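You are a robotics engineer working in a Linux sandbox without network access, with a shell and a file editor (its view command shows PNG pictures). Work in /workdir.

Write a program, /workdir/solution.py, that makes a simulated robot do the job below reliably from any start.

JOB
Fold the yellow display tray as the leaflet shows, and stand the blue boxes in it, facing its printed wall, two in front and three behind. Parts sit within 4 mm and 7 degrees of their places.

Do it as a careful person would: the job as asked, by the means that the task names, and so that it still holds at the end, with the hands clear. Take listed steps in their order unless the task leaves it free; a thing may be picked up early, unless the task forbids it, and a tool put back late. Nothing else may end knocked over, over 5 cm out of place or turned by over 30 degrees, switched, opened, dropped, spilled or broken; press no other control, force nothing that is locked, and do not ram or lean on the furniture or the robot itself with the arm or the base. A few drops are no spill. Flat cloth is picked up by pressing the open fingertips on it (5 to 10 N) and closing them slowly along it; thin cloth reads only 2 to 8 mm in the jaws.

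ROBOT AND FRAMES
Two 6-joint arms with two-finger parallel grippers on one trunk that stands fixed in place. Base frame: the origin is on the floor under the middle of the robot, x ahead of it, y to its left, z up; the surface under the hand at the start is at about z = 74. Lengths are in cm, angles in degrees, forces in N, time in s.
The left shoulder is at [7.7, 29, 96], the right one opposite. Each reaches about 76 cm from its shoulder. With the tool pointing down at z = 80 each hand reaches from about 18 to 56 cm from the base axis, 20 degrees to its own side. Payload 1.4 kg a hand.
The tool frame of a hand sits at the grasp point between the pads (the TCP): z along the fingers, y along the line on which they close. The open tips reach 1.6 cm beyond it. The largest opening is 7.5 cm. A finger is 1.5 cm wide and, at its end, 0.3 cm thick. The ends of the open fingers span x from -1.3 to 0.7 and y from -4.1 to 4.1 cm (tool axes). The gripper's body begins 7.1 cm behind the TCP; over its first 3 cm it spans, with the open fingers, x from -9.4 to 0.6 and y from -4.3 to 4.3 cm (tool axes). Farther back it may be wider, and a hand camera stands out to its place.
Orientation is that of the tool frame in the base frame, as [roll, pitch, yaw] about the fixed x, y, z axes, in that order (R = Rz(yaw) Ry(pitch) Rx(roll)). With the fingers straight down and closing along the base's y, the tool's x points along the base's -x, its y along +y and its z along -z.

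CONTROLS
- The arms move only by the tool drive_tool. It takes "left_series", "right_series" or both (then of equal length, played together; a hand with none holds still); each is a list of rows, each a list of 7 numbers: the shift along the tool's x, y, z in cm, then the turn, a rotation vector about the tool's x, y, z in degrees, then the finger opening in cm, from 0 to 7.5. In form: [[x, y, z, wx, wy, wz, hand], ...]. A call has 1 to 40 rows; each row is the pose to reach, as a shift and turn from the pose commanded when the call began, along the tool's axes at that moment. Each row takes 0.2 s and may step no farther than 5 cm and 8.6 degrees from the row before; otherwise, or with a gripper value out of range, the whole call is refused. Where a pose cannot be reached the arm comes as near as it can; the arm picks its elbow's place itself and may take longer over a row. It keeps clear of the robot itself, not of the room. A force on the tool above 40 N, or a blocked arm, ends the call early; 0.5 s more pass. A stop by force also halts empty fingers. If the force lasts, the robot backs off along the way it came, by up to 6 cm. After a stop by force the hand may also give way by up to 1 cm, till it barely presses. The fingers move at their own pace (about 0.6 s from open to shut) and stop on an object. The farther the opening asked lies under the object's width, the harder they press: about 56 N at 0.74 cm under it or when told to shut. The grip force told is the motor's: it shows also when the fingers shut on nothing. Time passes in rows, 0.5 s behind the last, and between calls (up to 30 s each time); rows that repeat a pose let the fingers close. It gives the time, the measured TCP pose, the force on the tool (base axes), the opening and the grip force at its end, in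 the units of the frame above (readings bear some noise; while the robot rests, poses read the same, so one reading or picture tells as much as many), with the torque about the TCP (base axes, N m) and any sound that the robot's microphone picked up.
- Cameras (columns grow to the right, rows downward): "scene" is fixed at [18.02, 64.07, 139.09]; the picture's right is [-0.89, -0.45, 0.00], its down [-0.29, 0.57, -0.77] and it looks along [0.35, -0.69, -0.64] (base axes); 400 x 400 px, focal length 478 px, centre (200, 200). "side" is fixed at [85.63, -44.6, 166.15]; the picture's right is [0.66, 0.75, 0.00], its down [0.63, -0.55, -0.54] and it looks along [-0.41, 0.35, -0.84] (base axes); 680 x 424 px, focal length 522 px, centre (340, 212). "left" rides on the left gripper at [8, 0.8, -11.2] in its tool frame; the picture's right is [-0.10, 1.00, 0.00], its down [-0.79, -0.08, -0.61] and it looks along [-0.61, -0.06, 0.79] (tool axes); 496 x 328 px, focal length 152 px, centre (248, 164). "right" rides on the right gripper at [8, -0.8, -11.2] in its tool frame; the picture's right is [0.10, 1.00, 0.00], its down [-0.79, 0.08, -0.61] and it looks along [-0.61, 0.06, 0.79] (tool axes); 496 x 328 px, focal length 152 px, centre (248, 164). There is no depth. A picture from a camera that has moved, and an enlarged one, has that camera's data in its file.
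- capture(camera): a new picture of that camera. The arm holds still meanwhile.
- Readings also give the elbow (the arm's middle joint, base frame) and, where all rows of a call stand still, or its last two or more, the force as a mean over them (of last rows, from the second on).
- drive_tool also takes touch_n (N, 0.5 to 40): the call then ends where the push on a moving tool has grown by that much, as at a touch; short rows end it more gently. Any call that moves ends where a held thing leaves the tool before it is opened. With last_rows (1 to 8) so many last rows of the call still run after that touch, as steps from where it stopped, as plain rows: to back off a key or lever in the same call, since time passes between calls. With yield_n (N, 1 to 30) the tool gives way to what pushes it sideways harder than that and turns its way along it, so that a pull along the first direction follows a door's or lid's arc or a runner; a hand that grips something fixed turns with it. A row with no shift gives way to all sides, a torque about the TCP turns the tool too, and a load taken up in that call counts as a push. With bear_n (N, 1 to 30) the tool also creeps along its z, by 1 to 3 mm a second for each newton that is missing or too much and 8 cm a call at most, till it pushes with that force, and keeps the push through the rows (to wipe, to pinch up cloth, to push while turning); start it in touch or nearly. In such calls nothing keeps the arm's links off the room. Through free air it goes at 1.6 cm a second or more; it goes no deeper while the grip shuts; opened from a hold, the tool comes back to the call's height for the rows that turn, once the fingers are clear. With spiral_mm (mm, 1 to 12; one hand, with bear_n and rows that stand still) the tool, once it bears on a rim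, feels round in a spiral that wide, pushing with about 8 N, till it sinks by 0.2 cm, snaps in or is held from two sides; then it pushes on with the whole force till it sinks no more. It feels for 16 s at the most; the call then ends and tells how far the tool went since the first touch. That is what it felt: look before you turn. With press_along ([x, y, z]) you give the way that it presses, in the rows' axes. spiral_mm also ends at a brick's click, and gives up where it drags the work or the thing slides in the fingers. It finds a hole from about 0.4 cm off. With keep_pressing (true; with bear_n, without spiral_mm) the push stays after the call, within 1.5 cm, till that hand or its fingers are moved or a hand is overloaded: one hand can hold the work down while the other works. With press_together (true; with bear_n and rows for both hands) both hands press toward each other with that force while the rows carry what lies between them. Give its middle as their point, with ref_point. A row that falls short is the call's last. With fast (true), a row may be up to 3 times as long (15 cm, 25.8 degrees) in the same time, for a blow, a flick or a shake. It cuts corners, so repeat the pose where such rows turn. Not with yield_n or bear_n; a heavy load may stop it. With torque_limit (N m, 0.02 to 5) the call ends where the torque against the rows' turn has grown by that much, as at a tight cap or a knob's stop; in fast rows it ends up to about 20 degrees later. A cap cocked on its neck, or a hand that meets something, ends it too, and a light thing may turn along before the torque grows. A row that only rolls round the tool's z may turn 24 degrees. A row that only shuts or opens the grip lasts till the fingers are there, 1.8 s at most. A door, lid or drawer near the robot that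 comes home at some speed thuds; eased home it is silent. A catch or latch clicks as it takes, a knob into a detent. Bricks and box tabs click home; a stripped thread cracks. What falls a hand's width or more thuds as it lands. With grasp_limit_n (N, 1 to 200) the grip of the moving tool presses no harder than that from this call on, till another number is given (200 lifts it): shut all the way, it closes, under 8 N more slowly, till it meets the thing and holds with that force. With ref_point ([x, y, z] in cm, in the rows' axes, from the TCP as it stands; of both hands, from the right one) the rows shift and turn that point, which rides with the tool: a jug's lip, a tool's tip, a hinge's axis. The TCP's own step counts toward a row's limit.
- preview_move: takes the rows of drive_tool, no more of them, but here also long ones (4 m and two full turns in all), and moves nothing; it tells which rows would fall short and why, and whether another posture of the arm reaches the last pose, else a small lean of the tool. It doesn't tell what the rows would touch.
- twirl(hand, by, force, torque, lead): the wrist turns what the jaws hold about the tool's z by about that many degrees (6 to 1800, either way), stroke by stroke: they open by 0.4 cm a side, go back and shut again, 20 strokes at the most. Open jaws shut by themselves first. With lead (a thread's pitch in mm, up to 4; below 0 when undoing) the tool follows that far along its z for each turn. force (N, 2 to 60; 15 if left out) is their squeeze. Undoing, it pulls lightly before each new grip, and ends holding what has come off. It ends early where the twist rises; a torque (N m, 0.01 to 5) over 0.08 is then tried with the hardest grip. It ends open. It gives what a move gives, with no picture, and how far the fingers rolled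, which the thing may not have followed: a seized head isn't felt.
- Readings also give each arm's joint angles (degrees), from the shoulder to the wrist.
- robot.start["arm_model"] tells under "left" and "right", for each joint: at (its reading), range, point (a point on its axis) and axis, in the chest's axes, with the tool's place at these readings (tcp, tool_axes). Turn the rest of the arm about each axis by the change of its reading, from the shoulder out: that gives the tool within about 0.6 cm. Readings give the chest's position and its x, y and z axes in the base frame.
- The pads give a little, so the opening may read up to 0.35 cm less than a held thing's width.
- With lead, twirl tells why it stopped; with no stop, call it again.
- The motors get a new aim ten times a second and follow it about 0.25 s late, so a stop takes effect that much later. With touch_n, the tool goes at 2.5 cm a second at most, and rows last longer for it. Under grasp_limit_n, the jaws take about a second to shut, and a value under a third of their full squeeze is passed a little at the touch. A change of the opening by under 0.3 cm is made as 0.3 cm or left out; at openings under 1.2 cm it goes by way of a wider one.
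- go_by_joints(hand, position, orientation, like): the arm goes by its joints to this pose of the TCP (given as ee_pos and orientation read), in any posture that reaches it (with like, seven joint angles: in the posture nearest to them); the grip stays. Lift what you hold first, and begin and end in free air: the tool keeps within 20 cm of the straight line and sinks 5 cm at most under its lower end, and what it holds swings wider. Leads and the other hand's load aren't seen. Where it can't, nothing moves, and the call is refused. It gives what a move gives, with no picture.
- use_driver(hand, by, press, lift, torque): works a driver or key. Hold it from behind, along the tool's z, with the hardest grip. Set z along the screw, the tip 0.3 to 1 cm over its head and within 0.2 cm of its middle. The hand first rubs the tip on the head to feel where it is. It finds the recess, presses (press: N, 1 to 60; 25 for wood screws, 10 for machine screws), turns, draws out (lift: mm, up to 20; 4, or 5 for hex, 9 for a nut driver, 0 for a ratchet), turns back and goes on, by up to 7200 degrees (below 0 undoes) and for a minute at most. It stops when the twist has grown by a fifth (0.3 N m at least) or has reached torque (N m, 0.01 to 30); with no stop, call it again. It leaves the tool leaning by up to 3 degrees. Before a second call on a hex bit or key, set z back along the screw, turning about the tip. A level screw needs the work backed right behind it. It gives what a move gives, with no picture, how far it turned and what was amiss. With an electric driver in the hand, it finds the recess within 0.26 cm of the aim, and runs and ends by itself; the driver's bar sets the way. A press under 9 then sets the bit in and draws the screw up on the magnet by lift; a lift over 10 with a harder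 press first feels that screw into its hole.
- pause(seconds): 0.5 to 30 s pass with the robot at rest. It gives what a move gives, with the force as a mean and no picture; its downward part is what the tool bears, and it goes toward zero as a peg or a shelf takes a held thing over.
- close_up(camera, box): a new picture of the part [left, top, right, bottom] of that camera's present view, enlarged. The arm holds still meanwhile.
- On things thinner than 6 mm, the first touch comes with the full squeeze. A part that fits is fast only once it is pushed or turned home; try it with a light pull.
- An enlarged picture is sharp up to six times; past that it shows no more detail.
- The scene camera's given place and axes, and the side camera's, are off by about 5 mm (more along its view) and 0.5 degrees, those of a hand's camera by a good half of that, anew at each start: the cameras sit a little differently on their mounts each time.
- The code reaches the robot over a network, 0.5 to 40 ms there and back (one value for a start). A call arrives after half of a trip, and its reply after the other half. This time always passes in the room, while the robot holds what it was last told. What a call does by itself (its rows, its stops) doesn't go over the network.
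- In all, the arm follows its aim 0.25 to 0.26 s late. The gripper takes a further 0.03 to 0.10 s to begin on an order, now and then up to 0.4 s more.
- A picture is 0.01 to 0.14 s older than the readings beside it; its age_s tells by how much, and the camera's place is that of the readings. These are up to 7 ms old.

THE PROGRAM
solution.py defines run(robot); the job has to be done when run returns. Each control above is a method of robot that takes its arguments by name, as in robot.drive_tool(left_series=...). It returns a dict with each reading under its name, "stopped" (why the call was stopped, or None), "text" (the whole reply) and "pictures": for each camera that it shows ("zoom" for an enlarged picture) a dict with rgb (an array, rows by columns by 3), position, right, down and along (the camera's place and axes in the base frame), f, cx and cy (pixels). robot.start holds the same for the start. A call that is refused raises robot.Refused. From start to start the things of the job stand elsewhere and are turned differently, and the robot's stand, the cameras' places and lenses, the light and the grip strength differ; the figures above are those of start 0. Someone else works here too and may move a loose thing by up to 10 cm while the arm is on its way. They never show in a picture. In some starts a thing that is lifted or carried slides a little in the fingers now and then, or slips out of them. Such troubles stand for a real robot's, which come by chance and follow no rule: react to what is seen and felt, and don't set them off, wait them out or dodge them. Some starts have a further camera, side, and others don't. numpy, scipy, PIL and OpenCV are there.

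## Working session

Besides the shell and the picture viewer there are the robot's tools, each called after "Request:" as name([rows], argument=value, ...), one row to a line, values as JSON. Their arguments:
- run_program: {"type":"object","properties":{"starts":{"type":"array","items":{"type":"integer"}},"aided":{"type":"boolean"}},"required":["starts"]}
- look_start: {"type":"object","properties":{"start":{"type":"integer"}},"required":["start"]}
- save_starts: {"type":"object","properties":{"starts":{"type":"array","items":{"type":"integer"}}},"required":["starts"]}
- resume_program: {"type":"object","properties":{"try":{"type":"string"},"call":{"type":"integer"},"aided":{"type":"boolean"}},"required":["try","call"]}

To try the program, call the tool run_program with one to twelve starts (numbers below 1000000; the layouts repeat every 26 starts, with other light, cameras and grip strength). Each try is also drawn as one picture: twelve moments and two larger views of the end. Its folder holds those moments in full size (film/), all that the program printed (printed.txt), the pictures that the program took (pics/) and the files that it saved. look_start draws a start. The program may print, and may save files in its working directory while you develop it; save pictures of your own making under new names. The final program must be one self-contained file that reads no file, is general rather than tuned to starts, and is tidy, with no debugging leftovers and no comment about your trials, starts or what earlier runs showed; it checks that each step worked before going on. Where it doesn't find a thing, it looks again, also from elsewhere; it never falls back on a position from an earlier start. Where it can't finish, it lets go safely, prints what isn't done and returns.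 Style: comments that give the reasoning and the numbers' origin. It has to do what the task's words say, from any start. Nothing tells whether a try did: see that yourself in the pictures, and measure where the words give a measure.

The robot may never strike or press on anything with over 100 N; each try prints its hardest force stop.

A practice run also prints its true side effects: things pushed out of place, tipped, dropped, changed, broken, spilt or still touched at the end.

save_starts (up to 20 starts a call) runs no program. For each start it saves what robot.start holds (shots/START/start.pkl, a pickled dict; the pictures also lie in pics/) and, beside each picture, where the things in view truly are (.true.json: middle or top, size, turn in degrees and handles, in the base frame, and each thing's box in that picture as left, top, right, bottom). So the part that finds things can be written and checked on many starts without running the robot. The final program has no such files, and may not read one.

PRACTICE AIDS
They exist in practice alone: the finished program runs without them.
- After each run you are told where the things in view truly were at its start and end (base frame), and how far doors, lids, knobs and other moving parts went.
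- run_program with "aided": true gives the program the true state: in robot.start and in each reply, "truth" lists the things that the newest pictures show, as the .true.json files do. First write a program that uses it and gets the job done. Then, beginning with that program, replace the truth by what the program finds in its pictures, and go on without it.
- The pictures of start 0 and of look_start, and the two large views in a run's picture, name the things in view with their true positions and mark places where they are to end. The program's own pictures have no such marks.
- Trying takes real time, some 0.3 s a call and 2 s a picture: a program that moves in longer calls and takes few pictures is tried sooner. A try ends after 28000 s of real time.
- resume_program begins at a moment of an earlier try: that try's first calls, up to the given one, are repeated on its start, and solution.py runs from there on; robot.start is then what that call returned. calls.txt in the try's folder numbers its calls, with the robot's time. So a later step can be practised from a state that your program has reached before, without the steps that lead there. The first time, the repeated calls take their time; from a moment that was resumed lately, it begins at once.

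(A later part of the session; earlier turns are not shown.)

```bash
cd /workdir && wc -l prog/*.py && cat prog/p1.py
```

```text
   412 prog/p1.py
   608 prog/p2.py
   423 prog/p3.py
   406 prog/p4.py
   124 prog/p5.py
  1973 total
"""Fold the yellow display tray as the leaflet shows and stand the five blue boxes in it.

The arms first calibrate themselves on the flat blank, whose outline is known. They set the
boxes aside, slide the blank to where both wrists can roll over it, and follow the leaflet:
long walls, ears, end walls, inner walls till the tabs click, three boxes behind, two in front.
Each step begins with a fresh look, is checked by sight, touch or sound, and is done again
where it fell short.

Units are cm, degrees and N. In the tray's own frame X runs along its length to the robot's
right, Y away from the robot and Z up from the table; sx and sy (+1 or -1) name its sides.
"""
import contextlib
import copy
import itertools
import re
from collections import namedtuple

import cv2
import numpy as np
from scipy.optimize import least_squares
from scipy.spatial.distance import cdist
from scipy.spatial.transform import Rotation

X, Y, Z = np.eye(3)
SIDES = (1, -1)
TABLE_Z = 74.0
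STAND = (15.7, 86.0)  # x and z of the front edge of the beam that bears the arms (preview_move)

# The blank, measured in rectified pictures.
CARD = 0.25                      # thickness
WALL_Y, WALL = 6.9, 5.37         # a long wall's crease, and its height
EAR_X = 11.0                     # an ear's crease
END_X = (11.3, 16.65, 17.35)     # the creases of an end: outer wall, its top, inner wall
END_TIP = 22.5                   # the inner wall's free edge
RIM = WALL + CARD                # the closed tray's height

BOX = np.array([5.4, 3.6, 8.2])
# The leaflet's view from above, in its order: the row at the back, then the one in front.
PLACES = [(6.65, 3.05), (0, 3.05), (-6.65, 3.05), (3.33, -3.05), (-3.33, -3.05)]


class Trouble(Exception):
    """A step did not go as planned."""


# ---------------------------------------------------------------- geometry

def rot(axis, angle):
    x, y, z = np.asarray(axis, float) / np.linalg.norm(axis)
    k, t = np.array([[0, -z, y], [z, 0, -x], [-y, x, 0]]), np.radians(angle)
    return np.eye(3) + np.sin(t) * k + (1 - np.cos(t)) * k @ k


def from_rotvec(vector):
    return Rotation.from_rotvec(vector, degrees=True).as_matrix()


def rotvec(R):
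    return Rotation.from_matrix(R).as_rotvec(degrees=True)


def sin(angle):
    return np.sin(np.radians(angle))


def cos(angle):
    return np.cos(np.radians(angle))


def wrap(angle, period=360.0):
    return (angle + period / 2) % period - period / 2


def turn_between(axis, a, b):
    """The turn about a unit axis that takes a toward b."""
    return np.degrees(np.arctan2(np.linalg.det([axis, a, b]), a @ b - (a @ axis) * (b @ axis)))


def facing(heading, tilt=0.0, roll=0.0):
    """Tool axes with the fingers down and the jaws across the heading. The camera looks along
    the heading; tilt swings the tips that way, and roll swings them to its left."""
    return rot(Z, heading) @ rot(X, roll) @ rot(Y, -tilt) @ np.diag([-1.0, 1.0, -1.0])


# ---------------------------------------------------------------- the arms

TIP = np.array([0.1, 0.0, 1.6])  # the point between the fingers' ends, from the TCP


class Pose(namedtuple("Pose", "p R gap load", defaults=(0.0, np.zeros(6)))):
    """Where the fingertips are to be, the opening, and the force and moment (N cm) that they
    are to exert there."""

    def raised(self, by):
        return self._replace(p=self.p + by * Z)

    def toward(self, other, t):
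        return Pose(self.p + t * (other.p - self.p),
                    from_rotvec(t * rotvec(other.R @ self.R.T)) @ self.R,
                    other.gap, self.load + t * (other.load - self.load))


class Chain:
    """An arm's kinematics up to the fingertips, from robot.start["arm_model"]."""

    JOINTS = [0, 1, 3, 4, 5, 6]  # the model's third joint is fixed

    def __init__(self, model, chest):
        self.q0 = np.array(model["at"])[self.JOINTS]
        self.limits = np.array(model["range"])[self.JOINTS]
        self.points = np.array(model["point"])[self.JOINTS] + chest
        self.axes = np.array(model["axis"])[self.JOINTS]
        self.axes /= np.linalg.norm(self.axes, axis=1)[:, None]
        self.R = Rotation.from_matrix(np.array(model["tool_axes"]).T).as_matrix()
        self.tip = np.array(model["tcp"]) + chest + self.R @ TIP

    def forward(self, q):
        """The tips' place, the tool's axes, and a point on and the direction of each joint."""
        R, t, points, axes = np.eye(3), np.zeros(3), [], []
        turns = from_rotvec(self.axes * (q - self.q0)[:, None])
        for point, axis, turn in zip(self.points, self.axes, turns):
            points.append(R @ point + t)
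            axes.append(R @ axis)
            t = t + R @ (point - turn @ point)
            R = R @ turn
        return R @ self.tip + t, R @ self.R, np.array(points), np.array(axes)

    def estimate(self, p, R):
        """Joint angles in closed form: joints two to four are parallel, the last two cross."""
        a, c, n = self.axes, self.points, self.axes[1]
        D = R @ self.R.T
        wrist0 = c[5] + a[5] * (a[5] @ (c[4] - c[5]))
        wrist = p + D @ (wrist0 - self.tip) - c[0]
        d0 = turn_between(a[0], wrist0 - c[0], wrist)
        D, wrist = rot(a[0], -d0) @ D, c[0] + rot(a[0], -d0) @ wrist
        now = turn_between(a[4], n, a[5])
        d4 = np.sign(now) * np.degrees(np.arccos(np.clip(n @ D @ a[5], -1, 1))) - now
        pitch = turn_between(n, rot(a[4], d4) @ a[5], D @ a[5])
        d5 = turn_between(a[5], a[4], rot(a[4], -d4) @ rot(n, -pitch) @ D @ a[4])
        upper, fore = c[2] - c[1], c[3] - c[2]
        span = wrist - rot(n, pitch) @ (wrist0 - c[3]) - c[1]
        bent = (span @ span - upper @ upper - fore @ fore) / (
            2 * np.linalg.norm(upper) * np.linalg.norm(fore))
        now = turn_between(n, upper, fore)
        d2 = np.sign(now) * np.degrees(np.arccos(np.clip(bent, -1, 1))) - now
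        d1 = turn_between(n, upper + rot(n, d2) @ fore, span)
        d3 = pitch - d1 - d2
        return wrap(self.q0 + [d0, d1, d2 * np.sign(n @ a[2]), d3 * np.sign(n @ a[3]), d4, d5])

    def inverse(self, p, R):
        """Joint angles, and the degrees left to the nearest stop (below 0: out of reach)."""
        q = self.estimate(p, R)
        for _ in range(6):
            p1, R1, points, axes = self.forward(q)
            miss = np.r_[p - p1, 20 * np.radians(rotvec(R @ R1.T))]  # 20 cm: the hand's length
            if not 0.01 < np.linalg.norm(miss) < 2:
                break
            J = np.vstack([np.cross(axes, p1 - points).T, 20 * axes.T])
            q = q + np.degrees(np.linalg.solve(J.T @ J + np.eye(6), J.T @ miss))
        room = min((q - self.limits[:, 0]).min(), (self.limits[:, 1] - q).min())
        return q, room if np.linalg.norm(miss) < 0.1 else -1.0


def hand_balls(pose):
    """Balls (x, y, z, radius) that cover the fingers, the gripper and its camera."""
    finger = [(0.1, 1.1, 0.5), (-0.2, 0, 0.7), (-0.5, -1.5, 1), (-0.6, -3.3, 1.2),
              (-2.2, -3.6, 1), (-0.9, -5.5, 1.5), (-3.5, -5.7, 1.5), (-6, -6.6, 1.2)]
    balls = [(x, s * (pose.gap + r) / 2, z, r) for s in SIDES for x, z, r in finger]
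    balls += [(x, y, -8.6, 1.9) for x in (-7.9, -5.5, -3.2, -0.9) for y in (-2.9, 0, 2.9)]
    balls += [(-4.3, 0, z, 3.2) for z in (-12, -14.5, -17)] + [(-8.3, 0, -11.3, 2.2)]
    balls += [(x, 0, -12.3, 1) for x in (0, 2, 4, 6)] + [(8.3, 0, -11.7, 2)]
    balls = np.array(balls)
    return np.c_[(balls[:, :3] - TIP) @ pose.R.T + pose.p, balls[:, 3]]


def clearance(a, b):
    """The least distance between two sets of balls."""
    apart = np.linalg.norm(a[:, None, :3] - b[None, :, :3], axis=2)
    return (apart - a[:, None, 3] - b[None, :, 3]).min()


def off_stand(pose):
    balls = hand_balls(pose)
    return (np.linalg.norm(np.maximum(balls[:, ::2] - STAND, 0), axis=1) - balls[:, 3]).min()


class Arm:
    """One arm: what it reads, how that differs from the truth, and what it was last told."""

    # Measured on the arms, joint by joint: how far friction leaves the reading behind the
    # command, and play the link behind the reading (degrees); the sag under the hand's weight
    # that the reading misses (degrees a cm of lever); and the stiffness (N cm a radian).
    FRICTION = np.array([0.2, 0.7, 0.6, 0.5, 0.35, 0.35])
    PLAY = np.array([0.165, 0.03, 0, 0.035, 0.083, 0])
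    SAG = np.array([0, 0.022, 0, 0.056, 0.085, 0])
    STIFFNESS = np.array([8000.0, 8000, 8000, 1000, 1000, 1000])
    MIDDLE = np.array([45.0, 0.0, TABLE_Z])  # the stand's lean is reckoned about this point

    def __init__(self, name, start):
        self.name = name
        self.sx = 1 if name == "right" else -1
        self.chain = Chain(start["arm_model"][name], np.array(start["chest position"]))
        # Joint offsets (6), the stand's shift and lean (3 + 3), the camera's on its mount (3 + 3).
        self.errors = np.zeros(18)
        self.sense = np.zeros(6)  # the way that each joint last moved
        self.trim = np.zeros(6)   # what Body.settle added to the command, till the next travel
        self.rests = 5            # how many rests the belief in the robot's own command is worth
        self.read(start)
        self.restart(self.reading._replace(gap=float(np.clip(self.width, 0, 7.5))))

    def read(self, reply):
        R = Rotation.from_euler("xyz", reply[self.name + "_orientation"], degrees=True).as_matrix()
        self.width = reply[self.name + "_grip_width"]
        self.reading = Pose(np.array(reply[self.name + "_ee_pos"]) + R @ TIP, R, self.width)
        q = np.array(reply[self.name + "_joint angles"])[Chain.JOINTS]
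        self.rounding = self.reading.p - self.chain.forward(q)[0]
        self.q = q - self.PLAY * self.sense

    def restart(self, sent):
        """Go on from where the arm is, after a call that ended at this commanded pose."""
        self.sent, self.aim, self.aim_q = sent, self.now._replace(gap=sent.gap), self.q
        self.trim *= 0

    def recheck(self):
        """Rows count from the robot's own command, which is known only roughly after a stop.
        The mean of the misses at rest in free air tells by how much it is off."""
        self.rests += 1
        p, R = self.chain.forward(self.aim_q + self.PLAY * self.sense)[:2]
        shown = Pose(self.sent.p + self.reading.p - p, self.reading.R @ R.T @ self.sent.R, self.sent.gap)
        self.sent = self.sent.toward(shown, 1 / self.rests)

    def sag(self, q):
        p, R, points, axes = self.chain.forward(q)
        weight_at = p + R @ [-3.5, 0, -15]
        return self.SAG * (np.cross(Z, weight_at - points) * axes).sum(1)

    def pose_at(self, q, rounding=0.0):
        """Where the fingertips truly are at these joint readings."""
        q = q + self.errors[:6]
        p, R = self.chain.forward(q + self.sag(q))[:2]
        lean = from_rotvec(self.errors[9:12])
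        return Pose(self.MIDDLE + lean @ (p - self.MIDDLE) + self.errors[6:9] + rounding, lean @ R)

    @property
    def now(self):
        return self.pose_at(self.q, self.rounding)._replace(gap=self.width)

    @property
    def holds_box(self):
        return self.width > self.sent.gap + 3

    def solve(self, pose):
        """The joint readings for a true pose, and their room as Chain.inverse gives it."""
        back = from_rotvec(self.errors[9:12]).T
        p = self.MIDDLE + back @ (pose.p - self.errors[6:9] - self.MIDDLE)
        q, room = self.chain.inverse(p, back @ pose.R)
        q = q - self.sag(q) - self.errors[:6]
        limits = self.chain.limits
        return q, min(room, (q - limits[:, 0]).min(), (limits[:, 1] - q).min())

    def reaches(self, *poses, room=4.0):
        return all(self.solve(pose)[1] >= room and off_stand(pose) > 2.0 for pose in poses)

    def command(self, q, pose):
        """What to tell the soft joints so that they get to q and exert the pose's load."""
        self.sense = np.clip(self.sense + (q - self.aim_q) / 0.1, -1, 1)
        self.aim, self.aim_q = pose, q
        p, _, points, axes = self.chain.forward(q + self.errors[:6])
        torques = np.cross(axes, p - points) @ pose.load[:3] + axes @ pose.load[3:]
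        lead = (self.FRICTION + self.PLAY) * self.sense + np.degrees(torques / self.STIFFNESS)
        return Pose(*self.chain.forward(q + lead + self.trim)[:2], pose.gap)

    def balls(self, q, gap):
        """Balls that cover the hand, the wrist, the forearm and the upper arm."""
        _, _, c, axes = self.chain.forward(q + self.errors[:6])
        c = c + self.errors[6:9]
        links = [[*(c[4] + 1.5 * np.sign(axes[4] @ (c[4] - c[3])) * axes[4]), 3.7],
                 [*(c[3] + c[4]) / 2, 3.5]]
        links += [[*(c[3] + t * (c[2] - c[3])), 4.2] for t in np.linspace(0, 1, 8)]
        links += [[*(c[1] + t * (c[2] - c[1])), 4.8] for t in np.linspace(0, 1, 7)]
        return np.vstack([hand_balls(self.pose_at(q)._replace(gap=gap)), links])


class Body:
    """Both arms, moved in true coordinates."""

    def __init__(self, robot):
        self.robot = robot
        self.arms = {1: Arm("right", robot.start), -1: Arm("left", robot.start)}
        self.heard = ""

    def take(self, reply):
        for arm in self.arms.values():
            if arm.name + "_ee_pos" in reply:
                arm.read(reply)
        self.heard += str(reply.get("heard") or "")
        return reply

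    def move(self, paths, step=1.0, turn=5.0, grip=None):
        """Lead each arm of paths through its poses, by at most step cm, turn degrees and
        2 N a row. Nothing moves unless all of it is in reach and the arms stay apart."""
        arms = list(paths)
        rows = [[arm.aim for arm in arms]]
        for goals in zip(*paths.values()):
            pairs = list(zip(rows[-1], goals))
            count = max(max(np.linalg.norm(b.p - a.p) / step,
                            np.linalg.norm(rotvec(b.R @ a.R.T)) / turn,
                            np.linalg.norm((b.load - a.load) / [2, 2, 2, 30, 30, 30]))
                        for a, b in pairs)
            count = max(1, int(np.ceil(count - 1e-6)))
            rows += [[a.toward(b, k / count) for a, b in pairs] for k in range(1, count + 1)]
        balls = {arm: arm.balls(arm.aim_q, arm.aim.gap) for arm in self.arms.values()}
        plan, least = [], min(0.3, clearance(*balls.values()) - 0.3)
        for row in rows[1:]:
            solved = [arm.solve(pose) for arm, pose in zip(arms, row)]
            if min(room for _, room in solved) < 0:
                raise Trouble("a pose is out of reach")
            plan.append([(arm, q, pose) for arm, (q, _), pose in zip(arms, solved, row)])
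            balls.update({arm: arm.balls(q, pose.gap) for arm, q, pose in plan[-1]})
            if clearance(*balls.values()) < least:
                raise Trouble("the arms would meet")
        self.send(arms, [[arm.command(q, pose) for arm, q, pose in row] for row in plan], grip)

    def send(self, arms, rows, grip):
        """Play commanded poses, cut to drive_tool's limits of 5 cm, 8.6 degrees and 40 rows."""
        while rows:
            fine = [[arm.sent for arm in arms]]
            for row in rows:
                pairs = list(zip(fine[-1], row))
                count = 1 + int(max(max(np.linalg.norm(b.p - a.p) / 4.6,
                                        np.linalg.norm(rotvec(b.R @ a.R.T)) / 8.4)
                                    for a, b in pairs))
                fine += [[a.toward(b, k / count) for a, b in pairs] for k in range(1, count + 1)]
            rows = fine[1:]
            # A call's turn stays below half a circle, where a rotation vector would flip.
            batch = list(itertools.takewhile(
                lambda row: all(np.linalg.norm(rotvec(arm.sent.R.T @ pose.R)) < 150
                                for arm, pose in zip(arms, row)), rows[:40]))
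            call = {} if grip is None else {"grasp_limit_n": grip}
            with_box = any(arm.holds_box for arm in arms)
            idle = {arm: arm.reading for arm in self.arms.values() if arm not in arms}
            for arm, poses in zip(arms, zip(*batch)):
                p0, R0 = arm.sent[:2]
                call[arm.name + "_series"] = [
                    [float(v) for v in (*(R0.T @ (p - R @ TIP - p0) + TIP), *rotvec(R0.T @ R), gap)]
                    for p, R, gap, _ in poses]
                arm.sent = poses[-1]
            reply = self.take(self.robot.drive_tool(**call))
            why, short = reply.get("stopped"), re.search(r"out of reach.*?row (\d+)", reply["text"])
            if not (why or short):
                rows = rows[len(batch):]
                continue
            if not why:  # back off a little, or the robot would refuse the next move too
                *done, last = batch[:int(short[1])]
                for arm, pose in zip(arms, last):
                    arm.sent = pose
                self.send(arms, done[:-5:-1], None)
                for arm in arms:
                    arm.restart(arm.sent)
                raise Trouble("the robot fell short of a pose")
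            # A stop makes both hands' poses at that moment their commanded ones.
            held = [arm.sent for arm in idle]
            arms = arms + list(idle)
            for arm in arms:
                arm.sent, arm.rests = idle.get(arm, arm.reading)._replace(gap=arm.sent.gap), 1
            if with_box or "left the tool" not in why:
                for arm in arms:
                    arm.restart(arm.sent)
                raise Trouble(why)
            # Card that slides in the jaws ends a call too. Go on from that row, and give the
            # other hand its push back.
            rows = [row + held for row in rows[int(re.search(r"row (\d+)", why)[1]) - 1:]]

    def settle(self, arm, within, lever=np.zeros(3)):
        """Friction leaves the hand some millimetres off its aim, and from rest the joints move
        only in jumps. But the same approach ends the same way. So back off upward and come again,
        trimmed by the miss, till the tips, or a point at this lever from them, are within so many cm."""
        aim = arm.aim
        run_up = arm.solve(aim.raised(1.2))[0] - arm.aim_q
        run_up = np.where(np.abs(run_up) > 0.4, run_up, np.copysign(0.4, -arm.sense))
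        start = arm.pose_at(arm.aim_q + run_up)._replace(gap=aim.gap, load=aim.load)
        for gain in (0.8, 0.9, 0.7, 0.5, 0.5):
            now = arm.now
            if not within < np.abs(aim.p - now.p + (aim.R - now.R) @ lever).max() < 1.2:
                return
            arm.trim += gain * (arm.aim_q - arm.solve(now)[0])
            self.move({arm: [start, start, aim, aim]})

    def travel(self, goals, step=4.0):
        """Take empty hands through the air by the joints, so that no wrist winds past its stop,
        and never below the straight way's height. The last rows let the arm come to rest."""
        ends = {arm: arm.solve(goal) for arm, goal in goals.items()}
        if min(room for _, room in ends.values()) < 0:
            raise Trouble("a pose is out of reach")
        count = 1 + int(max(max(np.abs(q - arm.aim_q).max() / 7,
                                np.linalg.norm(goals[arm].p - arm.aim.p) / (0.85 * step))
                            for arm, (q, _) in ends.items()))
        paths = {arm: [] for arm in goals}
        for arm, goal in goals.items():
            for t in np.arange(1, count) / count:
                pose = arm.pose_at(arm.aim_q + t * (ends[arm][0] - arm.aim_q))._replace(gap=goal.gap)
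                level = pose.raised(max(0, arm.aim.toward(goal, t).p[2] - pose.p[2]))
                paths[arm].append(level if arm.reaches(level, room=0) else pose)
            paths[arm] += [goal] * 3
            arm.trim *= 0
        self.move(paths, step, 8.0, grip=40)
        for arm in goals:
            arm.recheck()

    def look(self, arm):
        picture = self.take(self.robot.capture(camera=arm.name))["pictures"][arm.name]
        return View(picture, self, arm)
```

```bash
cd /workdir && cat prog/p5.py && cat mk.sh && cat hooks.py
```

```text
# ---------------------------------------------------------------- the job

class Job:
    def __init__(self, robot):
        self.refused = robot.Refused
        self.bench = Bench(robot)
        self.porter = Porter(self.bench)
        self.folder = Folder(self.bench, self.porter)

    def let_go(self):
        """Set down what the hands hold, unload and open them, and take them clear. The working
        hand goes before the one that pins the tray, and one that is hemmed in gets another turn."""
        bench = self.bench
        arms = sorted(bench.arms.values(), key=lambda arm: arm.now.p[2], reverse=True)
        for arm in arms * 2:
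            with contextlib.suppress(Trouble, self.refused):
                while arm.holds_box and arm.aim.p[2] > max(TABLE_Z + 1, arm.now.p[2] - 0.7):
                    bench.body.move({arm: [arm.aim.raised(-0.8)]}, step=0.5)
                if arm.aim.p[2] < OVER_BOXES - 0.5 or arm.width > arm.aim.gap + 1:
                    gap = min(7.5, arm.width + 1.2) if arm.width > 0.1 else 0.0
                    bench.body.move({arm: [arm.now._replace(gap=arm.aim.gap)]
                                     + [arm.now._replace(gap=gap)] * 3})
                    bench.rise(arm)
        with contextlib.suppress(Trouble, self.refused):
            bench.park(*arms)

    def look_anew(self):
        self.bench.count_boxes()
        for sx in SIDES:
            if not self.bench.tray.locked[Tray.ENDS[sx][0]]:
                self.folder.look(sx)
        if self.bench.tray.closed:
            self.porter.inspect(self.bench.arms[1])

    def until(self, what, done, step, tries):
        """Repeat a step till it is done. After any trouble, let go and look at everything anew."""
        why, unsure = "it did not hold", False
        for left in range(tries, -1, -1):
            try:
                if unsure:
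                    self.look_anew()
                    unsure = False
                if done():
                    return
                if left:
                    step()
            except (Trouble, self.refused) as trouble:
                why, unsure = str(trouble), True
                print(f"{what}: {why}; looking again")
                self.let_go()
        raise Trouble(f"{what} and all after it: {why}")

    def fold(self):
        folder, tray = self.folder, self.bench.tray

        def with_room(step, *sides):
            return lambda: (folder.make_room(), step(*sides))

        for sx in SIDES:
            self.until("creasing an end flap", lambda: folder.flap_height(sx) > 1.45,
                       with_room(folder.bend_flap, sx), 8)
        for sy in SIDES:
            self.until("raising a long wall", lambda: tray.state[Tray.WALLS[sy]] > 85,
                       with_room(folder.raise_wall, sy), 12)
        for sx, sy in itertools.product((-1, 1), repeat=2):
            self.until("folding an ear in", lambda: tray.state[Tray.EARS[sx, sy]] > 70,
                       with_room(folder.turn_ear, sx, sy), 5)
        for sx in SIDES:
            self.until("locking an end wall", lambda: tray.locked[Tray.ENDS[sx][0]],
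                       with_room(folder.close_end, sx), 5)

    def misfit(self, box, index):
        """How far a box is from a place, as a share of the 4 mm and 7 degrees allowed."""
        place = self.bench.place(index)
        return max(np.linalg.norm((box.middle - place.middle)[:2]) / 0.4,
                   abs(wrap(box.yaw - place.yaw, 360 if box.read > 0.7 else 180)) / 7,
                   0 if box.standing else np.inf)

    def next_place(self):
        """The place whose box is farthest askew, else the first empty one in the leaflet's order.
        Part of what is allowed is kept as a margin for the measurement. It shrinks as a box is set
        down again and again, and once a box has passed, so that noise does not call it back."""
        wanting = {}
        for index in range(len(PLACES)):
            box = min(self.bench.boxes, key=lambda box: self.misfit(box, index))
            misfit = self.misfit(box, index)
            if misfit > {1: 0.5, 2: 0.55, 3: 0.65}.get(box.placings, 0.75):
                wanting[index] = misfit if misfit < 7 else 0  # 7: half the way to the next place
            else:
                box.placings = 0
        return max(wanting, key=wanting.get, default=None)

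    def fill_next(self):
        bench, porter, index = self.bench, self.porter, self.next_place()
        if not bench.packed:
            porter.inspect(bench.arms[1])
        place = bench.place(index)
        loose = [box for box in bench.boxes
                 if all(self.misfit(box, i) > 3 for i in range(len(PLACES)) if i != index)]
        box = min(loose, key=lambda box: (box not in bench.packed,
                                          np.linalg.norm(box.middle - place.middle)))

        def goals():  # a box too far out to read its name is brought nearer first
            return [bench.place(index)] if box.read or box.looks != 1 else []

        if not porter.carry(box, goals):
            porter.set_aside(box, footprint([]))

    def run(self):
        self.bench.survey()
        self.fold()
        self.until("standing the boxes in the tray", lambda: self.next_place() is None,
                   self.fill_next, 25)
        self.bench.park(*self.bench.arms.values())


def run(robot):
    job = Job(robot)
    try:
        job.run()
        print("Done: the tray is locked and the five boxes stand in their places.")
    except (Trouble, robot.Refused) as trouble:
        print(f"Not done: {trouble}")
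        job.let_go()
#!/bin/bash
# mk.sh final | mk.sh dev ['python lines']
cd /workdir
python3 - "$@" <<'PY'
import sys
parts=[open(f'prog/p{i}.py').read().strip('\n') for i in range(1,6)]
s='\n\n\n'.join(parts)+'\n'
if sys.argv[1]=='dev': s+=open('hooks.py').read()+'\n'.join(sys.argv[2:])+'\n'
compile(s,'solution.py','exec'); open('solution.py','w').write(s)
PY


# ================= DEV HOOKS =================
import pickle, time, traceback, glob
np.set_printoptions(precision=2, suppress=True, linewidth=200)
class Spy:
    def __init__(s, robot, n0):
        s.r=robot; s.start=robot.start; s.Refused=robot.Refused; s.n=n0; s.t=0; s.truth=robot.start.get('truth'); s.last=robot.start
    def __getattr__(s, name):
        f=getattr(s.r,name)
        def g(**k):
            rep=f(**k); s.n+=1; s.t=rep.get('time',s.t); s.truth=rep.get('truth'); s.last=rep
            if rep.get('stopped') and 'left the tool' not in rep['stopped']: LOG('   STOP',rep['stopped'][:160])
            elif 'out of reach' in rep['text']: LOG('   TEXT',[l for l in rep['text'].split('\n') if 'out of reach' in l][0][:200])
            if rep.get('heard'): LOG('   heard',rep['heard'])
            if name=='drive_tool': TRACE.append((s.n,s.t,rep.get('stopped'),{a:rep[a] for a in rep if a.startswith(('left_','right_'))},s.truth))
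            return rep
        return g
OUT=None; SPY=None; VIEWS=[]; STATES={}; TRACE=[]; DEPTH=[0]; FOLLOWS=[]
def LOG(*a):
    print(f'{SPY.n:4d} {SPY.t:5.0f}', *a, file=OUT, flush=True)
def true_tray(T):
    st=np.full(15,np.nan)
    for t in T or []:
        n=t['name']
        if n=='yellow display tray': st[:2]=t['centre'][:2]; st[2]=t['yaw']
        elif n.startswith('yellow display tray') and 'now' in t:
            w=n.split()[3:]
            if w[0] in('front','back'): st[Tray.WALLS[1 if w[0]=='back' else -1]]=t['now']
            else:
                sx=1 if w[0]=='right' else -1
                if w[2]=='ear': st[Tray.EARS[sx,1 if w[1]=='back' else -1]]=t['now']
                else: st[Tray.ENDS[sx][{'outer':0,'wall':1,'inner':2}[w[1]]]]=t['now']
    return st
def fmt(st):
    f=lambda v:' '.join('-' if np.isnan(x) else f'{x:.0f}' for x in v)
    return f'({st[0]:.1f} {st[1]:.1f} {st[2]:.1f}) W {f(st[3:5])} E {f(st[5:9])} R {f(st[9:12])} L {f(st[12:])}'
def true_boxes(T):
    st=true_tray(T)
    if np.isnan(st[0]): return []
    tr=fine_tray(T) if np.nanmax(np.abs(st[3:]-90))<3 else Tray(st[:3])
    return [(tr.local(np.array(t['centre'])),wrap(t['yaw']-tr.yaw),t.get('tilt',0)) for t in T if t['name']=='cistern block box']
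def fine_tray(T):
    """locked tray's true pose from all its parts"""
    A=[];B=[]
    for x in T:
        n=x['name']
        if not n.startswith('yellow'): continue
        w=n[20:]; sx=1 if 'right' in w else -1; sy=1 if 'back' in w else -1
        A.append((0,0) if not w else (11*sx,3.84*sy) if 'ear' in w else (11.04*sx,0) if 'top' in w else (10.65*sx,0) if 'inner' in w else (11.35*sx,0) if 'outer' in w else (0,6.95*sy)); B.append(x['centre'][:2])
    a,b=np.array(A)@[1,1j],np.array(B)@[1,1j]; r=((b-b.mean())*np.conj(a-a.mean())).sum(); r/=abs(r); c=b.mean()-r*a.mean()
    return Tray([c.real,c.imag,np.degrees(np.angle(r))])
def snapshot(job):
    b=job.bench
    return dict(arms={k:{n:(tuple(v) if isinstance(v,Pose) else v) for n,v in vars(a).items() if n in('errors','sense','sent','aim','aim_q','q','rests')} for k,a in b.arms.items()},
      heard=b.body.heard,tray=b.tray.state.copy(),locked=b.tray.locked.copy(),open=b.open,boxes=[dict(vars(x)) for x in b.boxes],
      start={k:(list(v) if k=='pictures' else v) for k,v in SPY.start.items()})
def restore(job,S):
    b=job.bench
    for k,a in b.arms.items():
        for n,v in S['arms'][k].items(): setattr(a,n,Pose(*v) if n in('sent','aim') else v)
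    b.body.heard=S['heard']; b.tray=Tray(S['tray']); b.tray.locked=S['locked']; b.open=S['open']; b.boxes=[]
    for d in S['boxes']:
        x=Box(d['middle'],d['R']); vars(x).update(d); b.boxes.append(x)
def bfmt(b): return f'[{b.middle[0]:.1f} {b.middle[1]:.1f} {b.middle[2]-74:.1f} y{b.yaw:.0f}{"" if b.standing else " LYING"}{f" r{b.read:.1f}" if b.read else ""}]'
def hook(cls,name,before=None,after=None):
    f=getattr(cls,name) if isinstance(cls,type) else cls[name]
    def g(*a,**k):
        if before: before(*a,**k)
        r=f(*a,**k)
        if after: after(r,*a,**k)
        return r
    if isinstance(cls,type): setattr(cls,name,staticmethod(g) if isinstance(cls.__dict__[name],staticmethod) else g)
    else: cls[name]=g
GONE=[0]; COUNT={}; MAXCARRY=24
def letgo(*a):
    LOG('LET GO'); GONE[0]+=1
    if GONE[0]>MAXGO: raise RuntimeError('dev: too many troubles')
_run=run
def run(robot):
    global OUT,SPY,print,RESUME
    if isinstance(RESUME,list):
        RESUME=min(RESUME,key=lambda c:abs(float([l for l in open(glob.glob(f'/workdir/runs/{c[0]}*')[0]+'/calls.txt') if l.split()[0]==str(c[1])][0].split()[1])-robot.start['time']))
    OUT=open('out.txt','w'); S=None
    if RESUME:
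        S=pickle.load(open(glob.glob(f'/workdir/runs/{RESUME[0]}*')[0]+'/states.pkl','rb'))[RESUME[1]]
    SPY=Spy(robot,RESUME[1] if RESUME else 0); J=[]
    if S:
        SPY.start={**S['start'],**{k:v for k,v in robot.start.items() if k not in('arm_model','pictures')}}
    def made(r,job,*a):
        J.append(job)
        if S:
            restore(job,S); Bench.survey=lambda self:None
    hook(Job,'__init__',after=made)
    def mark(name):
        def f(self,*a,**k):
            COUNT[name]=COUNT.get(name,0)+1
            if COUNT[name]>{'slide_home':6,'carry':MAXCARRY}.get(name,99): raise RuntimeError('dev: too many '+name)
            STATES.setdefault(SPY.n,snapshot(J[0])); LOG(name,*[bfmt(x) if isinstance(x,Box) else x for x in a if isinstance(x,(int,Box))])
        return f
    for n in 'slide_home bend_flap raise_wall turn_ear close_end press_home'.split(): hook(Folder,n,mark(n))
    hook(Folder,'make_room',lambda *a:STATES.setdefault(SPY.n,snapshot(J[0])))
    hook(Job,'fill_next',lambda *a:STATES.setdefault(SPY.n,snapshot(J[0])))
    hook(Porter,'carry',mark('carry')); hook(Job,'let_go',letgo)
    def viewed(r,v,*a):
        v.id=len(VIEWS); VIEWS.append(dict(n=SPY.n,rgb=cv2.imencode('.png',v.rgb.astype(np.uint8))[1],kind=cv2.imencode('.png',v.kind)[1],truth=SPY.truth,v=v))
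    hook(View,'__init__',after=viewed)
    def follow0(t,views,worked=(),expected=()): FOLLOWS.append(dict(n=SPY.n,state=t.state.copy(),locked=t.locked.copy(),views=[v.id for v in views],worked=list(worked),expected=list(np.broadcast_to(expected,len(worked)))))
    def follow1(r,t,views,options=(),expected=()):
        tt=true_tray(SPY.truth); d=t.state-tt; FOLLOWS[-1]['after']=t.state.copy()
        bad=np.nanmax(np.r_[0,np.abs(d[3:])])>7.5
        if not r or options or bad or VERBOSE: LOG(f'   v{views[-1].id}','see ' if r else 'FAIL',fmt(t.state), '' if np.isnan(d[0]) else f'| d {d[:3].round(1)}')
        if SPY.truth and (bad or not r): LOG('       true',fmt(tt))
    hook(Tray,'follow',follow0,follow1)
    hook(globals(),'calibrate',after=lambda r,*a:LOG('calibrate',r))
    hook(Bench,'count_boxes',after=lambda r,b,*a:LOG('boxes',*[bfmt(x) for x in b.boxes]))
    def measured(r,p,box,view):
        tr=p.bench.tray; loc=tr.local(box.middle); TB=true_boxes(SPY.truth); s=''
        if TB:
            t=min(TB,key=lambda t:np.linalg.norm(t[0][:2]-loc[:2])); s=f'true {t[0][:2]} {t[1]:.1f}'+(f' tilt {t[2]}' if t[2]>2 else '')
        if not r or VERBOSE or box in p.bench.packed: LOG(f'   v{view.id} measure',r,f'{loc[:2]} {wrap(box.yaw-tr.yaw):.1f}',f'r{box.read:.1f}',s)
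    hook(Porter,'measure',after=measured)
    def held(r,g,v):
        tr=J[0].bench.tray; b=r.holding(v.hand); loc=tr.local(b.middle); TB=true_boxes(SPY.truth); s=''; e=0
        if TB:
            t=min(TB,key=lambda t:np.linalg.norm(t[0]-loc)); s=f'err {loc-t[0]} true tilt {t[2]}'; e=t[2]
        if VERBOSE or e>3 or np.abs(r.p-g.p).max()>.31: LOG(f'   v{v.id} held',g.arm.name,f'w{g.width} t{np.degrees(np.arccos(-g.R[2,2])):.0f}',r.p-g.p,s)
    hook(Porter,'as_held',after=held)
    def settled(r,b,arm,within,lever=np.zeros(3),**k):
        n=SPY.n-S0[0]; off=arm.now.p-arm.aim.p+(arm.now.R-arm.aim.R)@lever
        if VERBOSE or within<.1 or np.abs(off).max()>2*within: LOG('   settle',arm.name[0],within,n,'->',off@J[0].bench.tray.R)
    S0=[0,0]
    def settling(b,arm,within,*a,**k): S0[:]=SPY.n,arm.now.p-arm.aim.p
    hook(Body,'settle',settling,settled)
    TRACK=[]
    def sent(r,b,arms,rows,grip):
        for a in arms:
            if not a.aim.load.any(): TRACK.append((SPY.n,a.sx,a.aim_q.copy(),a.chain.inverse(a.sent.p,a.sent.R)[0],a.sense.copy(),a.q+a.PLAY*a.sense,a.aim.p[2],a.width))
    hook(Body,'send',after=sent); STATES['track']=TRACK
    for h in EXTRA: h(J)
    import builtins
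    def print(*a,**k):
        builtins.print(*a,**k)
        if 'file' not in k: LOG('PRINT',*a)
    t0=time.process_time()
    try: _run(SPY)
    except Exception: LOG(*[l for l in traceback.format_exc().split('\n')[-14:] if '~' not in l and '^' not in l])
    LOG('END cpu',round(time.process_time()-t0))
    for d in VIEWS:
        v=d.pop('v'); d.update(f=v.f,centre=v.centre,origin=v.origin,axes=v.axes,arm=v.arm and v.arm.sx,hand=v.arm and tuple(v.hand))
    STATES[-1]=snapshot(J[0])
    pickle.dump(STATES,open('states.pkl','wb')); pickle.dump((VIEWS,FOLLOWS,TRACE),open('views.pkl','wb'))
RESUME=None; MAXGO=4; VERBOSE=False; EXTRA=[]
```

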